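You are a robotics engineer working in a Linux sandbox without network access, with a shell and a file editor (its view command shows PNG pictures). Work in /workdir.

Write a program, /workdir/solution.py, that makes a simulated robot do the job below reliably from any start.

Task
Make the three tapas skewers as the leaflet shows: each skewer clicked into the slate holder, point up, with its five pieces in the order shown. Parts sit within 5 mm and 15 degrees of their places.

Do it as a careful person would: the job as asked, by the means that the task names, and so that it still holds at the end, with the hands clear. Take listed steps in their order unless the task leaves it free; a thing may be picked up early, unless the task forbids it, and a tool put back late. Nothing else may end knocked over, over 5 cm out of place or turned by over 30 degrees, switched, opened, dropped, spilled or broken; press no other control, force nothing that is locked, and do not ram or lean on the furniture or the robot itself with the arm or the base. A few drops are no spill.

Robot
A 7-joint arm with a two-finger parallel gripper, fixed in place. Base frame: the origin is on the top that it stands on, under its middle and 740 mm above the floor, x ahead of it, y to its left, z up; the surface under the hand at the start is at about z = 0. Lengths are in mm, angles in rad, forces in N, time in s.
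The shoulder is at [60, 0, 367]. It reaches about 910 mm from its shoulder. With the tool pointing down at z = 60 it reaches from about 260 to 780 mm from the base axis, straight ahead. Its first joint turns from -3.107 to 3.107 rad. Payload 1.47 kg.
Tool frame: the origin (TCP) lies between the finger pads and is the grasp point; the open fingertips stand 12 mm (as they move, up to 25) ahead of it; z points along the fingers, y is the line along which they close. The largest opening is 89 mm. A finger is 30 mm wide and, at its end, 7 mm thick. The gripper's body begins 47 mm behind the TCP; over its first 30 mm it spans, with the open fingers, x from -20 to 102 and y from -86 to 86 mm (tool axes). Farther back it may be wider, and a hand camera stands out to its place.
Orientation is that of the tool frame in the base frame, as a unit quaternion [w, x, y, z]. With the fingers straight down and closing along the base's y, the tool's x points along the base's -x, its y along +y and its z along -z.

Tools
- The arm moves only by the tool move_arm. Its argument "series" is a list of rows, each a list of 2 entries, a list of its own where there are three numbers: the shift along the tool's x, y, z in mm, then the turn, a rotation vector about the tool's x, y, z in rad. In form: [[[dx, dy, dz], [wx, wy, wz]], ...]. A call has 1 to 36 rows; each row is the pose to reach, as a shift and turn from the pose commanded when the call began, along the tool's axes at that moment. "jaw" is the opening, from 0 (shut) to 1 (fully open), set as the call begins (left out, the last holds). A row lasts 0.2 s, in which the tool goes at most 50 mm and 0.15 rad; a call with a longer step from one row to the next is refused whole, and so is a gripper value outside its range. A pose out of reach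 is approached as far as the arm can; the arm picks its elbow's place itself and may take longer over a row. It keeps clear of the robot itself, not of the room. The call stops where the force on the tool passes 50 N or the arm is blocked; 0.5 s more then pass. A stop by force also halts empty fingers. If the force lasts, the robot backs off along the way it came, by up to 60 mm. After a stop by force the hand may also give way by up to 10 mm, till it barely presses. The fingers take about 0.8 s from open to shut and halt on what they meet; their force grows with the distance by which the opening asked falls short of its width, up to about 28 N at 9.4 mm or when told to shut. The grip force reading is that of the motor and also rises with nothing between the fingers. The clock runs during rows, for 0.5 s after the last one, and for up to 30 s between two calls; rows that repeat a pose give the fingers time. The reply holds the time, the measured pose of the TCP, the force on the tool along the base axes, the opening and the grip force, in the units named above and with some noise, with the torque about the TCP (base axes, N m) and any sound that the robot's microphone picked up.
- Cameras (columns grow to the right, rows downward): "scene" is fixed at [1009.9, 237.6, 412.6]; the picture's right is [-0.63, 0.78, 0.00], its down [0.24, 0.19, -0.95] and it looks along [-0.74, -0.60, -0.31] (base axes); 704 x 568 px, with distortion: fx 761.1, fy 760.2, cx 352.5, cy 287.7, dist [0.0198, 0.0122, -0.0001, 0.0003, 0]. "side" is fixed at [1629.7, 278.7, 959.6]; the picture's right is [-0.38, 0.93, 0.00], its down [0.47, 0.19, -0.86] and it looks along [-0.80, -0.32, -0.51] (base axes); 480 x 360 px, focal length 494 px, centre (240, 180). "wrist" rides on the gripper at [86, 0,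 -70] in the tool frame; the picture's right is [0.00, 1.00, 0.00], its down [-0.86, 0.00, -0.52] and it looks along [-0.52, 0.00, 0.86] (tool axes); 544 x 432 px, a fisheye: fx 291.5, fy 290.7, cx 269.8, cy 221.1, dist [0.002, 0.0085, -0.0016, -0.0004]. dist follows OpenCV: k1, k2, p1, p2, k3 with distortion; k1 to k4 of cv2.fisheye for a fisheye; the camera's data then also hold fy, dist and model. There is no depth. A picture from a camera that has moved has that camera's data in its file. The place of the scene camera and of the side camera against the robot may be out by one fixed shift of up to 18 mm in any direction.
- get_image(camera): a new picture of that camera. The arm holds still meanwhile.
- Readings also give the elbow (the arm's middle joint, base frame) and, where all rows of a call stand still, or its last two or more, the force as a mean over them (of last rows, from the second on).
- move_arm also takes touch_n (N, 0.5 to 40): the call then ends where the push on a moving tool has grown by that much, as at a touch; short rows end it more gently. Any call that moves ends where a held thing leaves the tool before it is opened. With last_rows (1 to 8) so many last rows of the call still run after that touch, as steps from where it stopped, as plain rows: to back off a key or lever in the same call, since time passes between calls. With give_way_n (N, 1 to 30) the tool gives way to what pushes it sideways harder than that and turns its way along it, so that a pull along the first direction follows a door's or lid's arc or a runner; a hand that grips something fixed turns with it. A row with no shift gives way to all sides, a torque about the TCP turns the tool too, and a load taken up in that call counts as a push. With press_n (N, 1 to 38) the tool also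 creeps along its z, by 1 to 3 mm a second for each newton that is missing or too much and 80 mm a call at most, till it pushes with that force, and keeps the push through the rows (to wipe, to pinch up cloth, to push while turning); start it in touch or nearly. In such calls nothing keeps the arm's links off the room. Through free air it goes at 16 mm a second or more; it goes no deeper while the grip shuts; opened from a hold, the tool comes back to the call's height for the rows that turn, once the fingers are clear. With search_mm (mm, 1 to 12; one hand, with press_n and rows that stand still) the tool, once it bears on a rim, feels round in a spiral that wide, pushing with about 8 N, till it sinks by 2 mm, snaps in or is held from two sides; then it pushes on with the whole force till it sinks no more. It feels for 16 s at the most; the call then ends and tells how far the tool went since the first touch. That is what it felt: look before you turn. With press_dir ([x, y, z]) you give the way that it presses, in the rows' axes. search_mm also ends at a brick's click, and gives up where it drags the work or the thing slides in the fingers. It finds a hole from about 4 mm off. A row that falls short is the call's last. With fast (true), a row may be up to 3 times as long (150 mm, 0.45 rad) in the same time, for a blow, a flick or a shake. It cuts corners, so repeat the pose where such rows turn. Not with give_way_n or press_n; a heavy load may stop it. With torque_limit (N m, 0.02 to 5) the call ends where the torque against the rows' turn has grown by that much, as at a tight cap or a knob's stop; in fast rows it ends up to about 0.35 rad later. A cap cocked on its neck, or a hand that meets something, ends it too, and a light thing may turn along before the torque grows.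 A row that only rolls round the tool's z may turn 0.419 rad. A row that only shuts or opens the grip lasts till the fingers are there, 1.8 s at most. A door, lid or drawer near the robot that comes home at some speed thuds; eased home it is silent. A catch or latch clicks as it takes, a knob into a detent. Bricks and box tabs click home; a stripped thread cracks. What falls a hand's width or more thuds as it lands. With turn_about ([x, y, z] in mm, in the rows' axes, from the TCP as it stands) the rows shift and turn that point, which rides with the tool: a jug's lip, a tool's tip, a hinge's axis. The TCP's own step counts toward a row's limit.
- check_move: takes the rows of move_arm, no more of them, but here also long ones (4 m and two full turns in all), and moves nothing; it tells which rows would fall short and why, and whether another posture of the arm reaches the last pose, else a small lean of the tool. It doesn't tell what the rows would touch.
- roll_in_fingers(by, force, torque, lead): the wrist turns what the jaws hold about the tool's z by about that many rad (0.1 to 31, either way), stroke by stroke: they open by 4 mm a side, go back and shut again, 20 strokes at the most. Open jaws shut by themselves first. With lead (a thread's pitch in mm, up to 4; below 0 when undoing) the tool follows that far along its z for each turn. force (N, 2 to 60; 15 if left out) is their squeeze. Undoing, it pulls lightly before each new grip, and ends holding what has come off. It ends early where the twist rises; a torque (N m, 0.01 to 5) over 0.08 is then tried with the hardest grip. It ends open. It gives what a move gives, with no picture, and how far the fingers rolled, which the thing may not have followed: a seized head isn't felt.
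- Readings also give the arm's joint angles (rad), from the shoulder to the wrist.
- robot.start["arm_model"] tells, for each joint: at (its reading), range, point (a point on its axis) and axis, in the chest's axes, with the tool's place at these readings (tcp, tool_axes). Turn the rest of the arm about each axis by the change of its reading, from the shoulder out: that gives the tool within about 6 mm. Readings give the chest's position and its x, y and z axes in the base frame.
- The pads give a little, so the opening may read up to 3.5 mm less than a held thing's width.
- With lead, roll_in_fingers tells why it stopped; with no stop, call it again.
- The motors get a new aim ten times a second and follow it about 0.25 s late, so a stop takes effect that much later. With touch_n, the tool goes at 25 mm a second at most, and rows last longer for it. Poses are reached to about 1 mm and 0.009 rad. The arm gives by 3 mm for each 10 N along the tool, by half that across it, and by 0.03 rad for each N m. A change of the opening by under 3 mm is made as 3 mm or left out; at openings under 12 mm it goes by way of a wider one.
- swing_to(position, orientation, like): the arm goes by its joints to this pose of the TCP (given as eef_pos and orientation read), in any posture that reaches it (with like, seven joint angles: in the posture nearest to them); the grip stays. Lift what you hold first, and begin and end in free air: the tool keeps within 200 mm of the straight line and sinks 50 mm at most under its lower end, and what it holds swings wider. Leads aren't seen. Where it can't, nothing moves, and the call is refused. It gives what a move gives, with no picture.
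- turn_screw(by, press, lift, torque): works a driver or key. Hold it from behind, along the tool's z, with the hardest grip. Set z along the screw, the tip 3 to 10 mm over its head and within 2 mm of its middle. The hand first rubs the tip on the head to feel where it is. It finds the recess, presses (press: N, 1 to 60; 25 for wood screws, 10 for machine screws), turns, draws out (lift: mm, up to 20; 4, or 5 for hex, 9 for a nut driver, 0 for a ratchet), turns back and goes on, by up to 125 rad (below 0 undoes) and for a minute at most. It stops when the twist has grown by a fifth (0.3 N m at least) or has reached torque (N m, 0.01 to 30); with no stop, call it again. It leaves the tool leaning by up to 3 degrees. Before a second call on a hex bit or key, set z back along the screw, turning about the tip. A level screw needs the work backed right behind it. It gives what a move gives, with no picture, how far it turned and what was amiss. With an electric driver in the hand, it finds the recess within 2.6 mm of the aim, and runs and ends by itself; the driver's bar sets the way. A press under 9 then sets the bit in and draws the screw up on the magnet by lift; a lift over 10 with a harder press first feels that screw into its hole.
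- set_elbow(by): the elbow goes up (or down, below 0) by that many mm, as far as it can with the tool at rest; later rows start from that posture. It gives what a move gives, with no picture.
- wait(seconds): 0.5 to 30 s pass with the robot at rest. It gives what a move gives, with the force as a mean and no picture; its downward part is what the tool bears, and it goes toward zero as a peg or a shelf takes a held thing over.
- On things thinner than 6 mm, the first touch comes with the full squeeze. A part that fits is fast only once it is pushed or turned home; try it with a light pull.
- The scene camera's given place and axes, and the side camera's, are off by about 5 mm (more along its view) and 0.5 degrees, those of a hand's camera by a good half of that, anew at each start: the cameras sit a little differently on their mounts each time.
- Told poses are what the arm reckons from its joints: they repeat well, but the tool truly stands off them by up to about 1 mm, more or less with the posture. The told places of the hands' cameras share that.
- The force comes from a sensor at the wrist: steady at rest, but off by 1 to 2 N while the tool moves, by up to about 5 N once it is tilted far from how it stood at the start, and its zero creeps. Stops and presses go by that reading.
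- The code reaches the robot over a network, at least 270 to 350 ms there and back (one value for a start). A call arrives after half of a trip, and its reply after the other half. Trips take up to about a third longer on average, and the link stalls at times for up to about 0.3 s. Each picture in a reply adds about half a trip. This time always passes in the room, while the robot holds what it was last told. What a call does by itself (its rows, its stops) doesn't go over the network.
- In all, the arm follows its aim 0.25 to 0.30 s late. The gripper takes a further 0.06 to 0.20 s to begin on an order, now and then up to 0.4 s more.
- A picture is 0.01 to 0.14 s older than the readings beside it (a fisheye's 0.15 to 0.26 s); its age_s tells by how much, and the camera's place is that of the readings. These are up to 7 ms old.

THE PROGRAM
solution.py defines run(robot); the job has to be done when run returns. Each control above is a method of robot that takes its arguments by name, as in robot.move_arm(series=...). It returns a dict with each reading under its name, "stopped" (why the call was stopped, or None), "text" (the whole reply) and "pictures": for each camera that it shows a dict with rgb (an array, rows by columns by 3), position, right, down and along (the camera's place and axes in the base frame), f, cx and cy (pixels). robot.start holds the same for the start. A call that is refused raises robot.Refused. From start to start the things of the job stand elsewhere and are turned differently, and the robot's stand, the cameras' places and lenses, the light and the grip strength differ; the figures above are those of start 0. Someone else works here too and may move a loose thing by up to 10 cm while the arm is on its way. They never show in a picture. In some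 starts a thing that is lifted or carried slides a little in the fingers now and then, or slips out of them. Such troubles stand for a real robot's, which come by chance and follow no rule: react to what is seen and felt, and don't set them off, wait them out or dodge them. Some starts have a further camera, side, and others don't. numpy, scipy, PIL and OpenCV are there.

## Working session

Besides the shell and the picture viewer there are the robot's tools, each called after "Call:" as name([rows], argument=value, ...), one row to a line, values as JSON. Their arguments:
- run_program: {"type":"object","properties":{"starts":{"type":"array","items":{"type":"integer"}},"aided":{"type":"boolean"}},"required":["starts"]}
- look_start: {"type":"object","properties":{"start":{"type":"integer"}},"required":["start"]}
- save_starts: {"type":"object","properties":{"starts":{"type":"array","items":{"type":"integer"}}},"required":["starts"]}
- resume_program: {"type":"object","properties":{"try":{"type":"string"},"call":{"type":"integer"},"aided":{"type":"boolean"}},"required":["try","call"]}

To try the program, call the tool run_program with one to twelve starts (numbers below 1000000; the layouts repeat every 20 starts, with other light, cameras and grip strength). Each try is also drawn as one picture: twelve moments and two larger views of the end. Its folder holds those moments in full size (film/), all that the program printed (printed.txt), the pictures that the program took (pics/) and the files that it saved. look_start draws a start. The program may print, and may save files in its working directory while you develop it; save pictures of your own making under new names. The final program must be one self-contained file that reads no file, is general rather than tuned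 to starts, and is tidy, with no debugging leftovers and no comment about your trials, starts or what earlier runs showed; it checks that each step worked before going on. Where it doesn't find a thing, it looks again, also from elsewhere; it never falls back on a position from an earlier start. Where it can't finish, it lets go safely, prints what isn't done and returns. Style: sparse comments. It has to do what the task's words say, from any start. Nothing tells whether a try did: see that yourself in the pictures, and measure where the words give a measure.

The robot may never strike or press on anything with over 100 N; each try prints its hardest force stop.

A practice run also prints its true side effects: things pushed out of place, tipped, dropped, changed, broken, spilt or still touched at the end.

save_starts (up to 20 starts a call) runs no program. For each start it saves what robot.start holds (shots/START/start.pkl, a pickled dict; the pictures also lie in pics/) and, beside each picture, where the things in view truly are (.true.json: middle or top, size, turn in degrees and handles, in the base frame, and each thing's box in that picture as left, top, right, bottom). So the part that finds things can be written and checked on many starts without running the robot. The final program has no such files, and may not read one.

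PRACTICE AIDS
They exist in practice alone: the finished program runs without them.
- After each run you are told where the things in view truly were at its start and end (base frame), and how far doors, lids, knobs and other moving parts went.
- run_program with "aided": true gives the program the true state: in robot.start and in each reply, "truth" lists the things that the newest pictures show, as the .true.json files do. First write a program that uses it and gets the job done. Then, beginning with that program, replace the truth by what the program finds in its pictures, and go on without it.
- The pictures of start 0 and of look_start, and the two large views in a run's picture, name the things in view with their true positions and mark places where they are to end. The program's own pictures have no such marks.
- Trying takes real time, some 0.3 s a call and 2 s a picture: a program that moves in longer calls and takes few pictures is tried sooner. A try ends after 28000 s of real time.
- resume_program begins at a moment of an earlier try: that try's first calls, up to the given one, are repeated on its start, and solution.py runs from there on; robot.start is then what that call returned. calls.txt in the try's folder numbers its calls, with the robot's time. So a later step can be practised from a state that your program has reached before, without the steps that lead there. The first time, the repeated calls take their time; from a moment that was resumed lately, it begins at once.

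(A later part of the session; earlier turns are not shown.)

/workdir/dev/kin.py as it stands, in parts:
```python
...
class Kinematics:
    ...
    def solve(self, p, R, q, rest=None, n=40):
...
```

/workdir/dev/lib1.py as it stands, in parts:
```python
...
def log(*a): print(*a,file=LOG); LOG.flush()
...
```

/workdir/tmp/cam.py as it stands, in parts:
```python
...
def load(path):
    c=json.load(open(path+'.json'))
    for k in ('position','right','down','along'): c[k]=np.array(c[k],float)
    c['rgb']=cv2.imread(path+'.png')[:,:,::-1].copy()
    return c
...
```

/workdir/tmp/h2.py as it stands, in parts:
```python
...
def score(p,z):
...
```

View /workdir/tmp/a.png

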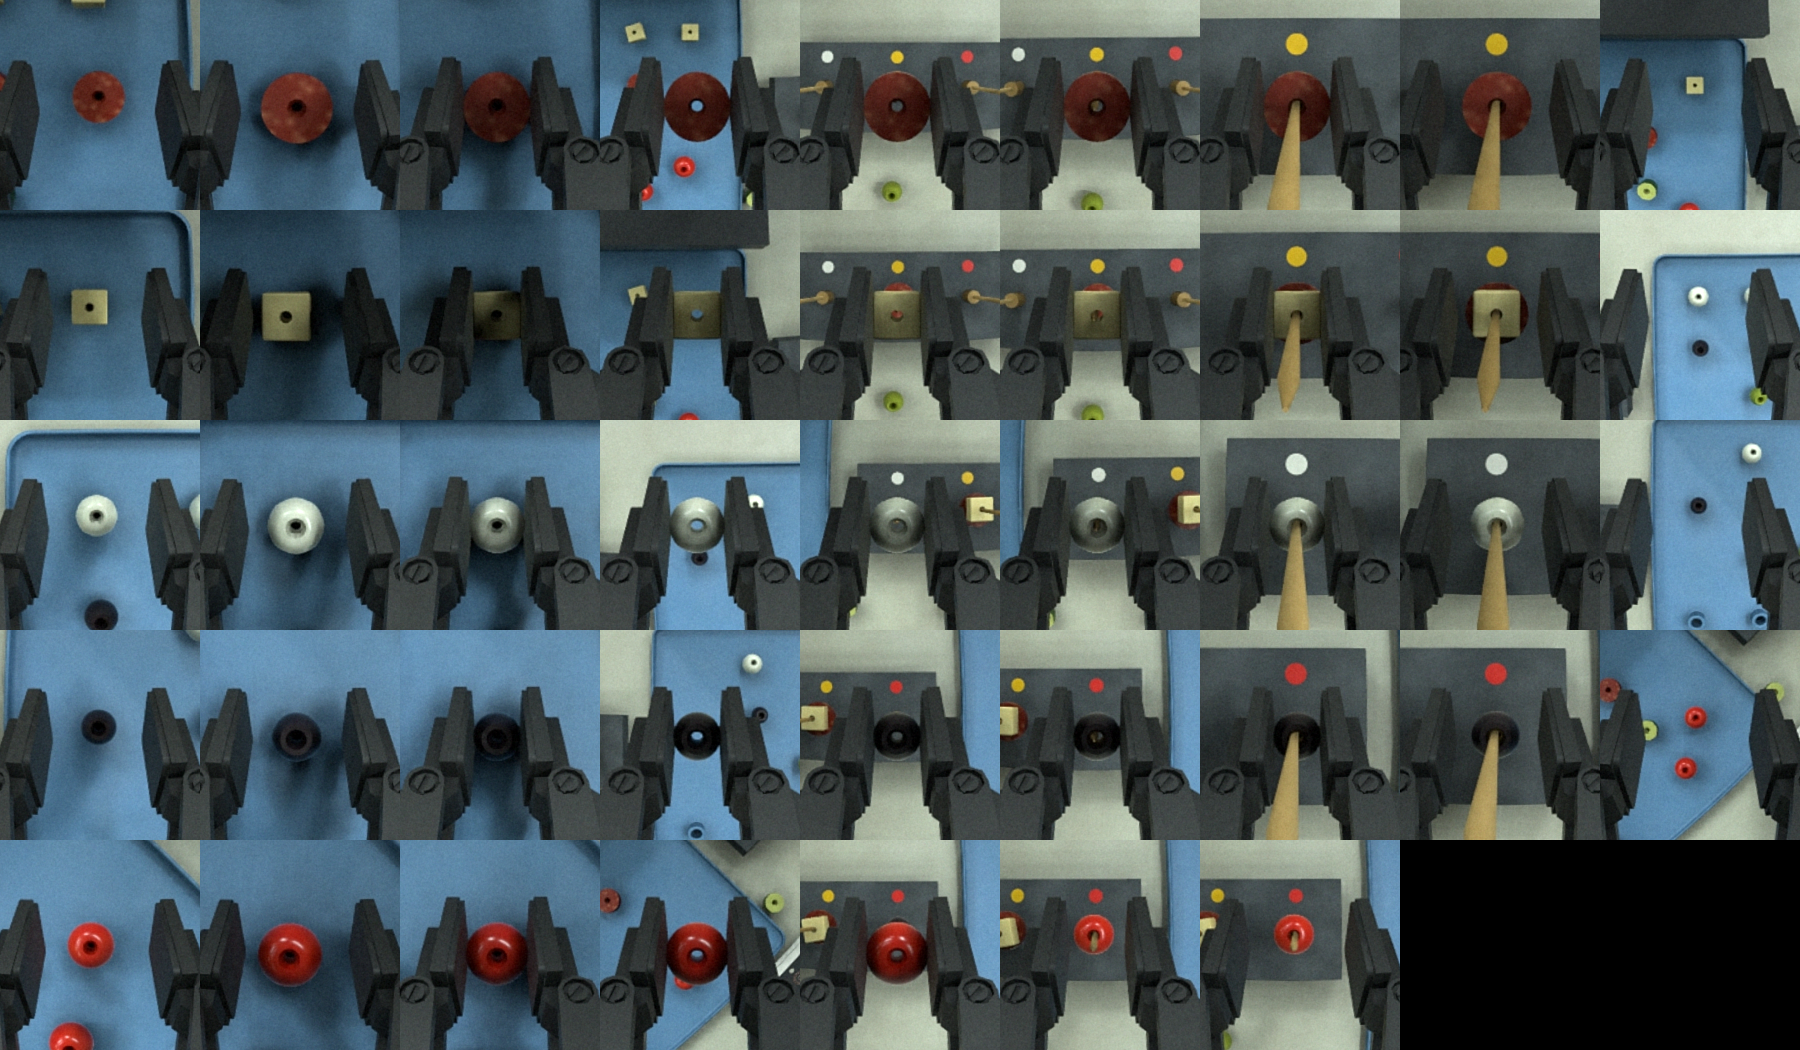

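```bash
cd /workdir; cat > dev/p1_base.py <<'E'
"""Three tapas skewers: click the skewers into the slate holder, then thread them layer by layer.

The hand leans, camera on top, so the camera looks down the bore of the held piece
and the skewer passes between the hand's body and the camera.
"""
import itertools

import cv2
import numpy as np
from scipy.optimize import least_squares, minimize
from scipy.spatial.transform import Rotation

UP = np.array([0.0, 0.0, 1.0])
LENS = np.array([86.0, 0.0, -70.0])
LENS_AXIS = np.array([-0.517, 0.0, 0.856])
FULL_OPENING = 89.0


class Trouble(Exception):
    pass


def unit(v):
    return v / np.linalg.norm(v, axis=-1, keepdims=True)


def turn(vector):
    return Rotation.from_rotvec(vector).as_matrix()


def angle_between(a, b):
    return Rotation.from_matrix(a.T @ b).magnitude()


def heading(degrees):
    return np.array([np.cos(np.radians(degrees)), np.sin(np.radians(degrees)), 0.0])


def bearing(v):
    return np.degrees(np.arctan2(v[1], v[0]))


def wrap(degrees, period=360.0):
    return (degrees + period / 2) % period - period / 2


def attitude(azimuth, lean):
    """Tool axes with the camera toward the azimuth and the body leaning away from it."""
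    h, s, c = heading(azimuth), np.sin(np.radians(lean)), np.cos(np.radians(lean))
    x, z = c * h + s * UP, s * h - c * UP
    return np.column_stack([x, np.cross(z, x), z])


def yawed(degrees):
    return turn(np.radians(degrees) * UP)


class View:
    """One picture of the hand's fisheye, with the error of its mount taken out."""

    def __init__(self, picture, p, R, opening, mount):
        self.rgb = picture["rgb"].astype(np.float32)
        self.focal = np.array([picture["f"], picture["fy"]])
        self.centre = np.array([picture["cx"], picture["cy"]])
        self.dist = picture["dist"]
        self.told = (np.array(picture["position"]),
                     np.column_stack([picture["right"], picture["down"], picture["along"]]))
        self.p, self.R, self.opening = p, R, opening
        self.remount(mount)

    def remount(self, mount):
        position, axes = self.told
        self.eye = position + axes @ mount[3:]
        self.axes = axes @ turn(mount[:3])

    def stretch(self, angle):
        a2, k = angle * angle, self.dist
        return 1 + a2 * (k[0] + a2 * (k[1] + a2 * (k[2] + a2 * k[3])))

    def project(self, points):
        q = (points - self.eye) @ self.axes
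        r = np.hypot(q[..., 0], q[..., 1]) + 1e-9
        angle = np.minimum(np.arctan2(r, q[..., 2]), 1.6)
        return q[..., :2] * (angle * self.stretch(angle) / r)[..., None] * self.focal + self.centre

    def ray(self, pixel):
        x = (pixel - self.centre) / self.focal
        r = angle = np.linalg.norm(x) + 1e-9
        for _ in range(6):
            angle = r / self.stretch(angle)
        return self.axes @ np.append(x / r * np.sin(angle), np.cos(angle))

    def on_level(self, pixel, z):
        ray = self.ray(pixel)
        return self.eye + ray * (z - self.eye[2]) / ray[2]


def sample(image, pixels):
    grid = pixels.reshape(-1, pixels.shape[-2], 2).astype(np.float32)
    values = cv2.remap(image, grid[..., 0], grid[..., 1], cv2.INTER_LINEAR)
    return values.reshape(pixels.shape[:-1] + image.shape[2:])


def level_grid(centre, reach, step):
    """Points of a level square round the centre; rows run along y, columns along x."""
    t = np.arange(-reach, reach + step / 2, step)
    x, y = np.meshgrid(t, t)
    return centre + np.dstack([x, y, np.zeros_like(x)])


def ring_mean(image, inner, outer):
    n = int(outer + 1)
    r = np.hypot(*np.mgrid[-n:n + 1, -n:n + 1])
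    kernel = np.clip(outer + 0.5 - r, 0, 1) * np.clip(r - inner + 0.5, 0, 1)
    return cv2.filter2D(image, -1, kernel / kernel.sum())


def peaks(score, least, spacing):
    top = cv2.dilate(score, np.ones((2 * spacing + 1,) * 2, np.uint8))
    found = np.argwhere((score >= top) & (score > least))
    return [tuple(i) for i in found[np.argsort(-score[tuple(found.T)])]]


class Kinematics:
    def __init__(self, start):
        model, chest = start["arm_model"], np.array(start["chest position"])
        self.at = np.array(model["at"])
        self.low, self.high = np.array(model["range"]).T
        self.points = np.array(model["point"]) + chest
        self.axes = unit(np.array(model["axis"]))
        self.tcp = np.array(model["tcp"]) + chest
        self.tool = Rotation.from_matrix(np.array(model["tool_axes"]).T).as_matrix()

    def forward(self, q):
        R, t, points, axes = np.eye(3), np.zeros(3), [], []
        for point, axis, step in zip(self.points, self.axes, turn(self.axes * (q - self.at)[:, None])):
            points.append(R @ point + t)
            axes.append(R @ axis)
            t = t + R @ (point - step @ point)
            R = R @ step
        return R @ self.tcp + t, R @ self.tool, np.array(points), np.array(axes)

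    def settle(self, p, R, q):
        """The joints that reach the pose with the third one kept as it is, or None."""
        q, free = q.copy(), [0, 1, 3, 4, 5, 6]
        for _ in range(30):
            at, axes_now, points, axes = self.forward(q)
            error = np.append((p - at) / 300, Rotation.from_matrix(R @ axes_now.T).as_rotvec())
            if np.linalg.norm(error) < 2e-3:
                return q
            J = np.vstack([np.cross(axes, at - points).T / 300, axes.T])[:, free]
            step = np.linalg.solve(J.T @ J + 1e-3 * np.eye(6), J.T @ error)
            q[free] += step * min(1.0, 0.5 / np.abs(step).max())
        return None

    def margin(self, q):
        """Distance in rad from the joint limits, the stretched elbow and the flat wrist."""
        return min((q - self.low).min(), (self.high - q).min(), q[3] - 0.45, q[5] - 0.15)

    def posture(self, p, R):
        """The most comfortable elbow-up posture for the pose, and its margin."""
        facing = bearing(p - 200 * R[:, 2] - self.points[0])
        roll = np.radians(wrap(facing - bearing(np.cross(R[:, 1], -UP))))
        best, best_margin = None, -1.0
        for swivel in (0.0, -0.4, 0.4, -0.8, 0.8):
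            q = self.settle(p, R, np.array([np.radians(facing), 0.3, swivel, 2.0, 0.0, 1.0, roll]))
            if q is not None:
                q[6] = wrap(q[6], 2 * np.pi)
                if self.margin(q) > best_margin:
                    best, best_margin = q, self.margin(q)
            if best_margin > 0.3:
                break
        return best, best_margin
E
cat > dev/p2_holder.py <<'E'


HOLDER_SIZE = np.array([220.0, 90.0, 32.0])
HOLE_PITCH, DOT_OFFSET, DOT_RADIUS = 70.0, 30.0, 6.0


def find_dots(view):
    """Rough places of the holder's red, yellow and white dots, or None."""
    step = 1.5
    grid = level_grid(np.append(view.eye[:2], HOLDER_SIZE[2]), 450, step)
    top = sample(view.rgb, view.project(grid)) + 4
    spot, around = ring_mean(top, -1, 4 / step), ring_mean(top, 9 / step, 13 / step)
    contrast = np.log(spot[..., 0] / around.max(axis=2))
    kinds = {"red": [], "yellow": [], "white": []}
    for i in peaks(contrast, 0.35, 6)[:200]:
        r, g, b = spot[i]
        kind = "red" if r > 1.35 * g else "yellow" if g > 1.5 * b else "white"
        kinds[kind].append((grid[i], contrast[i]))
    best, best_score = None, 0.0
    for (red, a), (yellow, b) in itertools.product(kinds["red"], kinds["yellow"]):
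        if abs(np.linalg.norm(red - yellow) - HOLE_PITCH) < 5:
            for white, c in kinds["white"]:
                if np.linalg.norm(red + white - 2 * yellow) < 6 and min(a, b, c) > best_score:
                    best, best_score = np.array([red, yellow, white]), min(a, b, c)
    return best


def dot_pixel(view, guess):
    """Pixel of the middle of the dot near the guess, or None if it isn't seen whole."""
    step = 0.33
    grid = level_grid(guess, 15, step)
    red = cv2.GaussianBlur(sample(view.rgb, view.project(grid))[..., 0], (0, 0), 1.0)
    slate, bright = np.percentile(red, [35, 96])
    _, _, stats, centres = cv2.connectedComponentsWithStats((red > (slate + bright) / 2).astype(np.uint8))
    for (x, y, w, h, area), centre in zip(stats[1:], centres[1:]):
        round_enough = np.abs(np.array([w, h, 2 * np.sqrt(area / np.pi)]) * step - 2 * DOT_RADIUS).max() < 1.8
        if round_enough and bright > 1.4 * slate and min(x, y) > 0 and max(x + w, y + h) < len(red):
            return view.project(grid[0, 0] + np.append(centre * step, 0))
    return None


class Holder:
    """Middle of the slate's top and its yaw; its x runs from the white dot to the red one."""

    def __init__(self, top, yaw):
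        self.top, self.yaw = top, yaw

    @classmethod
    def from_dots(cls, dots):
        yaw = bearing(dots[0] - dots[2])
        return cls(dots.mean(axis=0) - DOT_OFFSET * heading(yaw + 90), yaw)

    def place(self, x, y=0.0, z=0.0):
        return self.top + yawed(self.yaw) @ [x, y, z]

    def hole(self, index):
        return self.place((1 - index) * HOLE_PITCH)

    def dots(self):
        return np.array([self.place((1 - index) * HOLE_PITCH, DOT_OFFSET) for index in range(3)])


def calibrate(views, holder):
    """The camera's mount error and the holder, from the dots in views from several sides."""
    seen = [(view, i, dot_pixel(view, dot)) for view in views for i, dot in enumerate(holder.dots())]
    seen = [s for s in seen if s[2] is not None]
    if len(seen) < 9:
        raise Trouble("the holder's dots are not seen well enough")

    def misfit(x):
        dots = Holder(x[6:9], x[9]).dots()
        for view in views:
            view.remount(x[:6])
        errors = [view.project(dots[i]) - pixel for view, i, pixel in seen]
        priors = [x[:3] / 0.005, x[3:6] / 3.0, [(x[8] - HOLDER_SIZE[2]) / 1.0]]
        return np.concatenate(errors + [0.3 * np.concatenate(priors)])

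    fit = least_squares(misfit, np.concatenate([np.zeros(6), holder.top, [holder.yaw]]),
                        x_scale=[0.003] * 3 + [1.0] * 7, loss="soft_l1")
    if np.abs(misfit(fit.x)).max() > 3:
        raise Trouble("the views of the holder disagree")
    return fit.x[:6], Holder(fit.x[6:9], fit.x[9])
E
cat > tmp/t1.py <<'E'
import sys,glob,time,json,pickle; sys.path.insert(0,'tmp')
exec(open('dev/p1_base.py').read()+open('dev/p2_holder.py').read())
from cam import load
np.set_printoptions(precision=2,suppress=True,linewidth=160)
for s in range(20):
    d=pickle.load(open(f'shots/{s}/start.pkl','rb'))
    t=time.time(); v=View(d['pictures']['wrist'],None,None,89,np.zeros(6)); D=find_dots(v)
    print(s,None if D is None else (Holder.from_dots(D).top,Holder.from_dots(D).yaw), round(time.time()-t,2))
vs=[View(load(f[:-4]),None,None,89,np.zeros(6)) for f in sorted(glob.glob('runs/004_start0/pics/*wrist.png'))[1:11]]
h=Holder.from_dots(find_dots(vs[0])); m,h=calibrate(vs,h); print(m*[1e3,1e3,1e3,1,1,1],h.top,h.yaw)
k=Kinematics(d)
for P in ([105,-280,90],[105,-280,260],[395,-330,90],[71,-180,35],[-97,-180,35],[270,-410,30],[659,-350,35]):
    t=time.time(); print(P,[ (az,round(k.posture(np.array(P),attitude(az,40))[1],2)) for az in range(-60,211,30)],round(time.time()-t,1))
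E
python3 tmp/t1.py | sed 's/np.float64//g'
```

```text
0 None 0.23
1 None 0.13
2 (array([ 270.57, -284.4 ,   32.  ]), (-0.6227556872063184)) 0.12
3 (array([ 324.8, -330.1,   32. ]), (0.0)) 0.15
4 (array([ 269.6, -279.1,   32. ]), (0.0)) 0.12
5 (array([ 274.8, -281.4,   32. ]), (0.0)) 0.09
6 (array([ 276.3, -283.4,   32. ]), (0.0)) 0.09
7 None 0.09
8 None 0.09
9 None 0.12
10 (array([ 175.5, -279.2,   32. ]), (0.0)) 0.1
11 (array([ 437.86, -761.32,   32.  ]), (-6.203447901691836)) 0.09
12 None 0.08
13 None 0.09
14 (array([ 271.7, -278.5,   32. ]), (0.0)) 0.08
15 None 0.08
16 None 0.09
17 (array([ 320.98, -281.5 ,   32.  ]), (-0.6160599083992302)) 0.09
18 (array([ 273.88, -281.9 ,   32.  ]), (-0.6095065766751959)) 0.09
19 None 0.09
[-6.26  1.29  1.81  1.81  1.81  2.11] [ 276.13 -280.32   33.44] 0.1051232277004086
[105, -280, 90] [(-60, (0.05)), (-30, (0.18)), (0, (0.36)), (30, (0.32)), (60, (0.49)), (90, (0.34)), (120, (0.41)), (150, (0.52)), (180, (0.31)), (210, (0.27))] 0.0
[105, -280, 260] [(-60, (-0.04)), (-30, (0.22)), (0, (0.43)), (30, (0.49)), (60, (0.26)), (90, (0.04)), (120, (0.12)), (150, (0.34)), (180, (0.59)), (210, (0.33))] 0.0
[395, -330, 90] [(-60, (0.44)), (-30, (0.44)), (0, (0.39)), (30, (0.55)), (60, (0.48)), (90, (0.31)), (120, (0.45)), (150, (0.44)), (180, (0.31)), (210, (0.48))] 0.0
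[71, -180, 35] [(-60, (0.11)), (-30, (0.22)), (0, (0.13)), (30, (0.2)), (60, (0.31)), (90, (0.44)), (120, (0.55)), (150, (0.43)), (180, (0.14)), (210, (0.15))] 0.1
[-97, -180, 35] [(-60, (-0.04)), (-30, (0.04)), (0, (0.16)), (30, (0.32)), (60, (0.5)), (90, (0.65)), (120, (0.4)), (150, (0.15)), (180, (0.16)), (210, (0.18))] 0.1
[270, -410, 30] [(-60, (0.16)), (-30, (0.39)), (0, (0.37)), (30, (0.42)), (60, (0.33)), (90, (0.35)), (120, (0.34)), (150, (0.4)), (180, (0.36)), (210, (0.42))] 0.1
[659, -350, 35] [(-60, (0.42)), (-30, (0.26)), (0, (0.42)), (30, (0.61)), (60, -1.0), (90, -1.0), (120, -1.0), (150, -1.0), (180, -1.0), (210, -1.0)] 0.3
```

```bash
cd /workdir; cat > tmp/t2.py <<'E'
import sys,glob,time,json,pickle; sys.path.insert(0,'tmp')
exec(open('dev/p1_base.py').read()+open('dev/p2_holder.py').read())
from cam import load
np.set_printoptions(precision=2,suppress=True,linewidth=160)
m=np.array([-6.26e-3,1.29e-3,1.81e-3,1.81,1.81,2.11])
L=lambda f: View(load(f),None,None,89,m)
vs=[L('runs/002_start0/pics/%s_wrist'%n) for n in ('013','020','022','025','028','008','017')]
def plane(x,u,v):
    R=yawed(x[1]); up=np.array([0,-np.sin(np.radians(x[2])),np.cos(np.radians(x[2]))])
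    return np.array([275,x[0],1.3])+(u[...,None]*[-1,0,0]+v[...,None]*up)@R.T
u,v=np.meshgrid(np.arange(-90,90,1.),np.arange(15,110,1.))
def cost(x,s):
    I=[cv2.GaussianBlur(sample(w.rgb,w.project(plane(x,u,v))).mean(2),(0,0),s) for w in vs[:4]]
    I=[(i-i.mean())/i.std() for i in I]; return np.std(I,axis=0).mean()
x=np.array([-465,0,24.])
for s in (5,2,1): x=minimize(cost,x,args=(s,),method='Nelder-Mead',options=dict(initial_simplex=x+np.r_[np.zeros((1,3)),np.diag([8,2,3.])])).x; print(x,cost(x,s))
S=2.5
u,v=np.meshgrid(np.arange(-250*S,250*S)/S,340-np.arange(0,350*S)/S)
v3=L('runs/002_start0/pics/010_wrist')
im=sample(v3.rgb,v3.project(plane(x,u,v)))
im2=sample(vs[0].rgb,vs[0].project(plane(x,u,v)))
im=np.maximum(im,im2*0.9)
im=cv2.convertScaleAbs(im[:,:,::-1],alpha=1.3)
for a in range(-240,250,20):
    cv2.putText(im,str(a),(int((a+250)*S)-12,12),0,0.4,(0,0,255))
    for b in range(0,340,20):
        cv2.circle(im,(int((a+250)*S),int((340-b)*S)),1,(0,0,255),-1); cv2.putText(im,str(b),(0,int((340-b)*S)+4),0,0.4,(0,0,255))
cv2.imwrite('tmp/a.png',im)
E
python3 tmp/t2.py
```

```text
[-445.96    0.08   30.41] 0.06939029
[-446.27   -0.16   30.13] 0.07258092
[-446.27   -0.16   30.13] 0.07864966
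```

View /workdir/tmp/a.png

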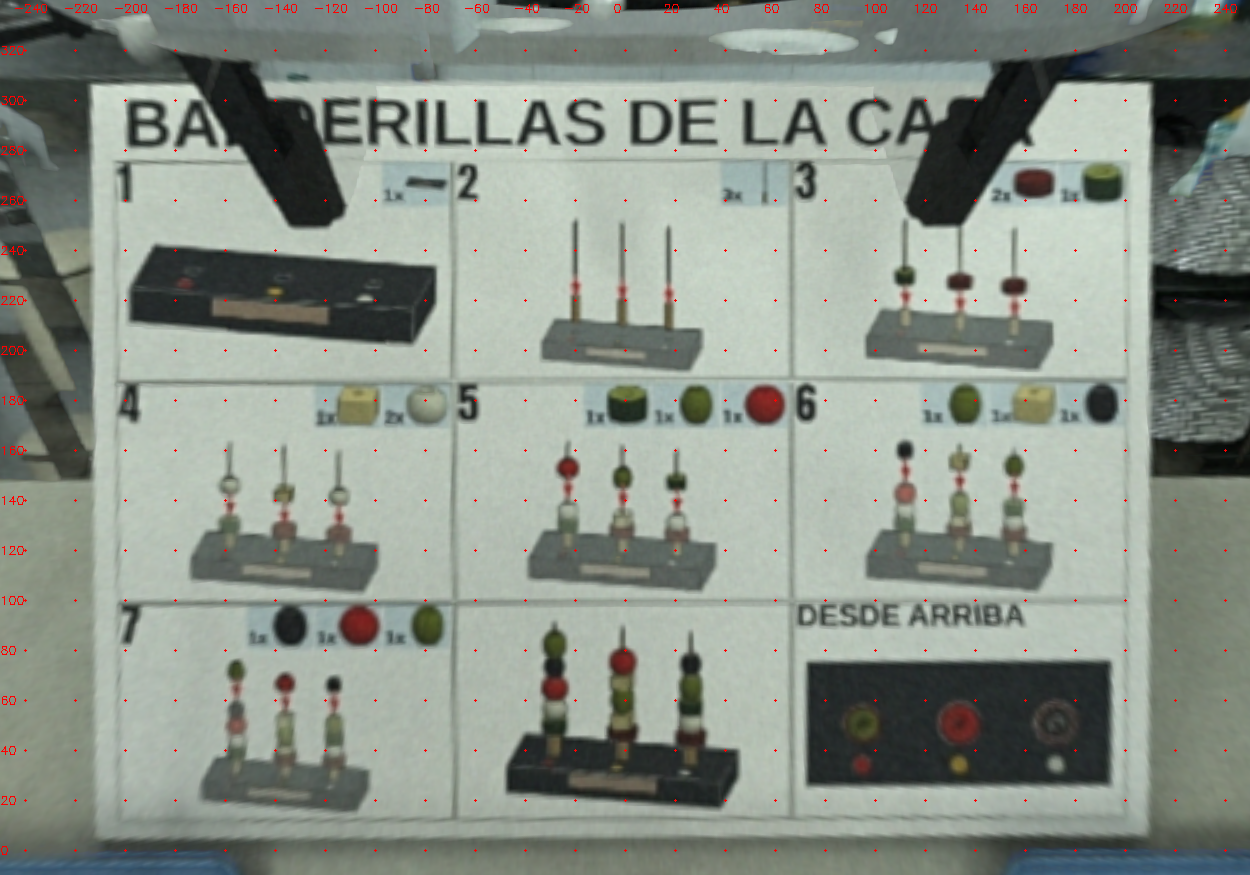

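```bash
cd /workdir; python3 - <<'E'
s=open('dev/p1_base.py').read()
i=s.index('    def settle(self')
s=s[:i]+'''    def margin(self, q):
        """Distance in rad from the joint limits, the stretched elbow and the flat wrist."""
        return min((q - self.low).min(), (self.high - q).min(), q[3] - 0.45, q[5] - 0.1)

    def posture(self, p, R):
        """An elbow-up posture for the pose, swivelled off the joint limits, and its margin."""
        facing = bearing(p - 200 * R[:, 2] - self.points[0])
        roll = wrap(facing - bearing(np.cross(UP, R[:, 1]) * -1) + 40) - 40
        q = np.array([np.radians(facing), 0.3, 0.0, 2.0, 0.0, 1.0, np.clip(np.radians(roll), -2.7, 2.7)])
        for i in range(40):
            at, tool, points, axes = self.forward(q)
            error = np.append((p - at) / 300, Rotation.from_matrix(R @ tool.T).as_rotvec())
            J = np.vstack([np.cross(axes, at - points).T / 300, axes.T])
            inverse = J.T @ np.linalg.inv(J @ J.T + 1e-3 * np.eye(6))
            relief = (np.maximum(self.low + 0.5 - q, 0) - np.maximum(q - self.high + 0.5, 0)) * (i < 32)
            step = inverse @ error + 2 * (relief - inverse @ J @ relief)
            q = q + step * min(1.0, 0.4 / (np.abs(step).max() + 1e-9))
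        return q, self.margin(q) if np.linalg.norm(error) < 3e-3 else -1.0
'''
open('dev/p1_base.py','w').write(s)
E
python3 tmp/t1.py | sed 's/np.float64//g' | tail -7; python3 - <<'E'
exec(open('/workdir/dev/p1_base.py').read())
R=attitude(70,40); print(bearing(np.cross(UP,R[:,1])*-1), bearing(np.cross(R[:,1],-UP)),bearing(np.cross(UP,R[:,1])))
E
```

```text
[105, -280, 90] [(-60, (0.06)), (-30, (-0.32)), (0, (-0.23)), (30, (0.11)), (60, (0.44)), (90, (0.5)), (120, (0.49)), (150, (0.32)), (180, (-0.03)), (210, (-0.33))] 0.1
[105, -280, 260] [(-60, (-0.04)), (-30, (-1.01)), (0, (-0.55)), (30, (-0.32)), (60, (-0.42)), (90, (0.49)), (120, (0.4)), (150, (-0.44)), (180, (0.09)), (210, (-0.51))] 0.1
[395, -330, 90] [(-60, (0.27)), (-30, (0.36)), (0, (-0.32)), (30, (-0.61)), (60, (-0.34)), (90, (-0.01)), (120, (0.35)), (150, (0.36)), (180, (-0.0)), (210, (-0.33))] 0.1
[71, -180, 35] [(-60, (0.1)), (-30, (0.22)), (0, (0.14)), (30, (0.34)), (60, (0.48)), (90, (0.5)), (120, (0.49)), (150, (0.39)), (180, (0.18)), (210, (0.15))] 0.1
[-97, -180, 35] [(-60, (-0.04)), (-30, (0.11)), (0, (0.38)), (30, (0.49)), (60, (0.15)), (90, (0.1)), (120, (0.03)), (150, (-0.04)), (180, (-0.01)), (210, (0.22))] 0.1
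[270, -410, 30] [(-60, (0.37)), (-30, (0.03)), (0, (-0.54)), (30, (-0.39)), (60, (-0.12)), (90, (0.2)), (120, (0.46)), (150, (0.13)), (180, (-0.18)), (210, (-0.43))] 0.1
[659, -350, 35] [(-60, (-1.25)), (-30, (-0.12)), (0, (0.07)), (30, (-1.14)), (60, -1.0), (90, -1.0), (120, -1.0), (150, -1.0), (180, -1.0), (210, -1.0)] 0.1
-110.0 70.0 70.0
```

```bash
cd /workdir && ls -R dev tmp | head -80 && cat dev/p1_base.py dev/p2_holder.py
```

```text
dev:
e1.py
e2.py
e3.py
e4.py
e5.py
kin.py
lib0.py
lib1.py
p1_base.py
p2_holder.py

tmp:
a.png
a.py
b.png
cal.py
cam.py
g.py
h.py
h2.py
h3.py
k.py
lay.py
leaf006.png
leaf008.png
leaf010.png
leaf013.png
leaf015.png
leaf017.png
leaf020.png
leaf022.png
leaf025.png
m0.png
m1.png
m2.png
m3.png
m4.png
mont.py
rect.py
rect2.py
t1.py
t2.py
"""Three tapas skewers: click the skewers into the slate holder, then thread them layer by layer.

The hand leans, camera on top, so the camera looks down the bore of the held piece
and the skewer passes between the hand's body and the camera.
"""
import itertools

import cv2
import numpy as np
from scipy.optimize import least_squares, minimize
from scipy.spatial.transform import Rotation

UP = np.array([0.0, 0.0, 1.0])
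LENS = np.array([86.0, 0.0, -70.0])
LENS_AXIS = np.array([-0.517, 0.0, 0.856])
FULL_OPENING = 89.0


class Trouble(Exception):
    pass


def unit(v):
    return v / np.linalg.norm(v, axis=-1, keepdims=True)


def turn(vector):
    return Rotation.from_rotvec(vector).as_matrix()


def angle_between(a, b):
    return Rotation.from_matrix(a.T @ b).magnitude()


def heading(degrees):
    return np.array([np.cos(np.radians(degrees)), np.sin(np.radians(degrees)), 0.0])


def bearing(v):
    return np.degrees(np.arctan2(v[1], v[0]))


def wrap(degrees, period=360.0):
    return (degrees + period / 2) % period - period / 2


def attitude(azimuth, lean):
    """Tool axes with the camera toward the azimuth and the body leaning away from it."""
    h, s, c = heading(azimuth), np.sin(np.radians(lean)), np.cos(np.radians(lean))
    x, z = c * h + s * UP, s * h - c * UP
    return np.column_stack([x, np.cross(z, x), z])


def yawed(degrees):
    return turn(np.radians(degrees) * UP)


class View:
    """One picture of the hand's fisheye, with the error of its mount taken out."""

    def __init__(self, picture, p, R, opening, mount):
        self.rgb = picture["rgb"].astype(np.float32)
        self.focal = np.array([picture["f"], picture["fy"]])
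        self.centre = np.array([picture["cx"], picture["cy"]])
        self.dist = picture["dist"]
        self.told = (np.array(picture["position"]),
                     np.column_stack([picture["right"], picture["down"], picture["along"]]))
        self.p, self.R, self.opening = p, R, opening
        self.remount(mount)

    def remount(self, mount):
        position, axes = self.told
        self.eye = position + axes @ mount[3:]
        self.axes = axes @ turn(mount[:3])

    def stretch(self, angle):
        a2, k = angle * angle, self.dist
        return 1 + a2 * (k[0] + a2 * (k[1] + a2 * (k[2] + a2 * k[3])))

    def project(self, points):
        q = (points - self.eye) @ self.axes
        r = np.hypot(q[..., 0], q[..., 1]) + 1e-9
        angle = np.minimum(np.arctan2(r, q[..., 2]), 1.6)
        return q[..., :2] * (angle * self.stretch(angle) / r)[..., None] * self.focal + self.centre

    def ray(self, pixel):
        x = (pixel - self.centre) / self.focal
        r = angle = np.linalg.norm(x) + 1e-9
        for _ in range(6):
            angle = r / self.stretch(angle)
        return self.axes @ np.append(x / r * np.sin(angle), np.cos(angle))

    def on_level(self, pixel, z):
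        ray = self.ray(pixel)
        return self.eye + ray * (z - self.eye[2]) / ray[2]


def sample(image, pixels):
    grid = pixels.reshape(-1, pixels.shape[-2], 2).astype(np.float32)
    values = cv2.remap(image, grid[..., 0], grid[..., 1], cv2.INTER_LINEAR)
    return values.reshape(pixels.shape[:-1] + image.shape[2:])


def level_grid(centre, reach, step):
    """Points of a level square round the centre; rows run along y, columns along x."""
    t = np.arange(-reach, reach + step / 2, step)
    x, y = np.meshgrid(t, t)
    return centre + np.dstack([x, y, np.zeros_like(x)])


def ring_mean(image, inner, outer):
    n = int(outer + 1)
    r = np.hypot(*np.mgrid[-n:n + 1, -n:n + 1])
    kernel = np.clip(outer + 0.5 - r, 0, 1) * np.clip(r - inner + 0.5, 0, 1)
    return cv2.filter2D(image, -1, kernel / kernel.sum())


def peaks(score, least, spacing):
    top = cv2.dilate(score, np.ones((2 * spacing + 1,) * 2, np.uint8))
    found = np.argwhere((score >= top) & (score > least))
    return [tuple(i) for i in found[np.argsort(-score[tuple(found.T)])]]


class Kinematics:
    def __init__(self, start):
        model, chest = start["arm_model"], np.array(start["chest position"])
        self.at = np.array(model["at"])
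        self.low, self.high = np.array(model["range"]).T
        self.points = np.array(model["point"]) + chest
        self.axes = unit(np.array(model["axis"]))
        self.tcp = np.array(model["tcp"]) + chest
        self.tool = Rotation.from_matrix(np.array(model["tool_axes"]).T).as_matrix()

    def forward(self, q):
        R, t, points, axes = np.eye(3), np.zeros(3), [], []
        for point, axis, step in zip(self.points, self.axes, turn(self.axes * (q - self.at)[:, None])):
            points.append(R @ point + t)
            axes.append(R @ axis)
            t = t + R @ (point - step @ point)
            R = R @ step
        return R @ self.tcp + t, R @ self.tool, np.array(points), np.array(axes)

    def margin(self, q):
        """Distance in rad from the joint limits, the stretched elbow and the flat wrist."""
        return min((q - self.low).min(), (self.high - q).min(), q[3] - 0.45, q[5] - 0.1)

    def posture(self, p, R):
        """An elbow-up posture for the pose, swivelled off the joint limits, and its margin."""
        facing = bearing(p - 200 * R[:, 2] - self.points[0])
        roll = wrap(facing - bearing(np.cross(UP, R[:, 1]) * -1) + 40) - 40
        q = np.array([np.radians(facing), 0.3, 0.0, 2.0, 0.0, 1.0, np.clip(np.radians(roll), -2.7, 2.7)])
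        for i in range(40):
            at, tool, points, axes = self.forward(q)
            error = np.append((p - at) / 300, Rotation.from_matrix(R @ tool.T).as_rotvec())
            J = np.vstack([np.cross(axes, at - points).T / 300, axes.T])
            inverse = J.T @ np.linalg.inv(J @ J.T + 1e-3 * np.eye(6))
            relief = (np.maximum(self.low + 0.5 - q, 0) - np.maximum(q - self.high + 0.5, 0)) * (i < 32)
            step = inverse @ error + 2 * (relief - inverse @ J @ relief)
            q = q + step * min(1.0, 0.4 / (np.abs(step).max() + 1e-9))
        return q, self.margin(q) if np.linalg.norm(error) < 3e-3 else -1.0


HOLDER_SIZE = np.array([220.0, 90.0, 32.0])
HOLE_PITCH, DOT_OFFSET, DOT_RADIUS = 70.0, 30.0, 6.0


def find_dots(view):
    """Rough places of the holder's red, yellow and white dots, or None."""
    step = 1.5
    grid = level_grid(np.append(view.eye[:2], HOLDER_SIZE[2]), 450, step)
    top = sample(view.rgb, view.project(grid)) + 4
    spot, around = ring_mean(top, -1, 4 / step), ring_mean(top, 9 / step, 13 / step)
    contrast = np.log(spot[..., 0] / around.max(axis=2))
    kinds = {"red": [], "yellow": [], "white": []}
    for i in peaks(contrast, 0.35, 6)[:200]:
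        r, g, b = spot[i]
        kind = "red" if r > 1.35 * g else "yellow" if g > 1.5 * b else "white"
        kinds[kind].append((grid[i], contrast[i]))
    best, best_score = None, 0.0
    for (red, a), (yellow, b) in itertools.product(kinds["red"], kinds["yellow"]):
        if abs(np.linalg.norm(red - yellow) - HOLE_PITCH) < 5:
            for white, c in kinds["white"]:
                if np.linalg.norm(red + white - 2 * yellow) < 6 and min(a, b, c) > best_score:
                    best, best_score = np.array([red, yellow, white]), min(a, b, c)
    return best


def dot_pixel(view, guess):
    """Pixel of the middle of the dot near the guess, or None if it isn't seen whole."""
    step = 0.33
    grid = level_grid(guess, 15, step)
    red = cv2.GaussianBlur(sample(view.rgb, view.project(grid))[..., 0], (0, 0), 1.0)
    slate, bright = np.percentile(red, [35, 96])
    _, _, stats, centres = cv2.connectedComponentsWithStats((red > (slate + bright) / 2).astype(np.uint8))
    for (x, y, w, h, area), centre in zip(stats[1:], centres[1:]):
        round_enough = np.abs(np.array([w, h, 2 * np.sqrt(area / np.pi)]) * step - 2 * DOT_RADIUS).max() < 1.8
        if round_enough and bright > 1.4 * slate and min(x, y) > 0 and max(x + w, y + h) < len(red):
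            return view.project(grid[0, 0] + np.append(centre * step, 0))
    return None


class Holder:
    """Middle of the slate's top and its yaw; its x runs from the white dot to the red one."""

    def __init__(self, top, yaw):
        self.top, self.yaw = top, yaw

    @classmethod
    def from_dots(cls, dots):
        yaw = bearing(dots[0] - dots[2])
        return cls(dots.mean(axis=0) - DOT_OFFSET * heading(yaw + 90), yaw)

    def place(self, x, y=0.0, z=0.0):
        return self.top + yawed(self.yaw) @ [x, y, z]

    def hole(self, index):
        return self.place((1 - index) * HOLE_PITCH)

    def dots(self):
        return np.array([self.place((1 - index) * HOLE_PITCH, DOT_OFFSET) for index in range(3)])


def calibrate(views, holder):
    """The camera's mount error and the holder, from the dots in views from several sides."""
    seen = [(view, i, dot_pixel(view, dot)) for view in views for i, dot in enumerate(holder.dots())]
    seen = [s for s in seen if s[2] is not None]
    if len(seen) < 9:
        raise Trouble("the holder's dots are not seen well enough")

    def misfit(x):
        dots = Holder(x[6:9], x[9]).dots()
        for view in views:
            view.remount(x[:6])
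        errors = [view.project(dots[i]) - pixel for view, i, pixel in seen]
        priors = [x[:3] / 0.005, x[3:6] / 3.0, [(x[8] - HOLDER_SIZE[2]) / 1.0]]
        return np.concatenate(errors + [0.3 * np.concatenate(priors)])

    fit = least_squares(misfit, np.concatenate([np.zeros(6), holder.top, [holder.yaw]]),
                        x_scale=[0.003] * 3 + [1.0] * 7, loss="soft_l1")
    if np.abs(misfit(fit.x)).max() > 3:
        raise Trouble("the views of the holder disagree")
    return fit.x[:6], Holder(fit.x[6:9], fit.x[9])
```

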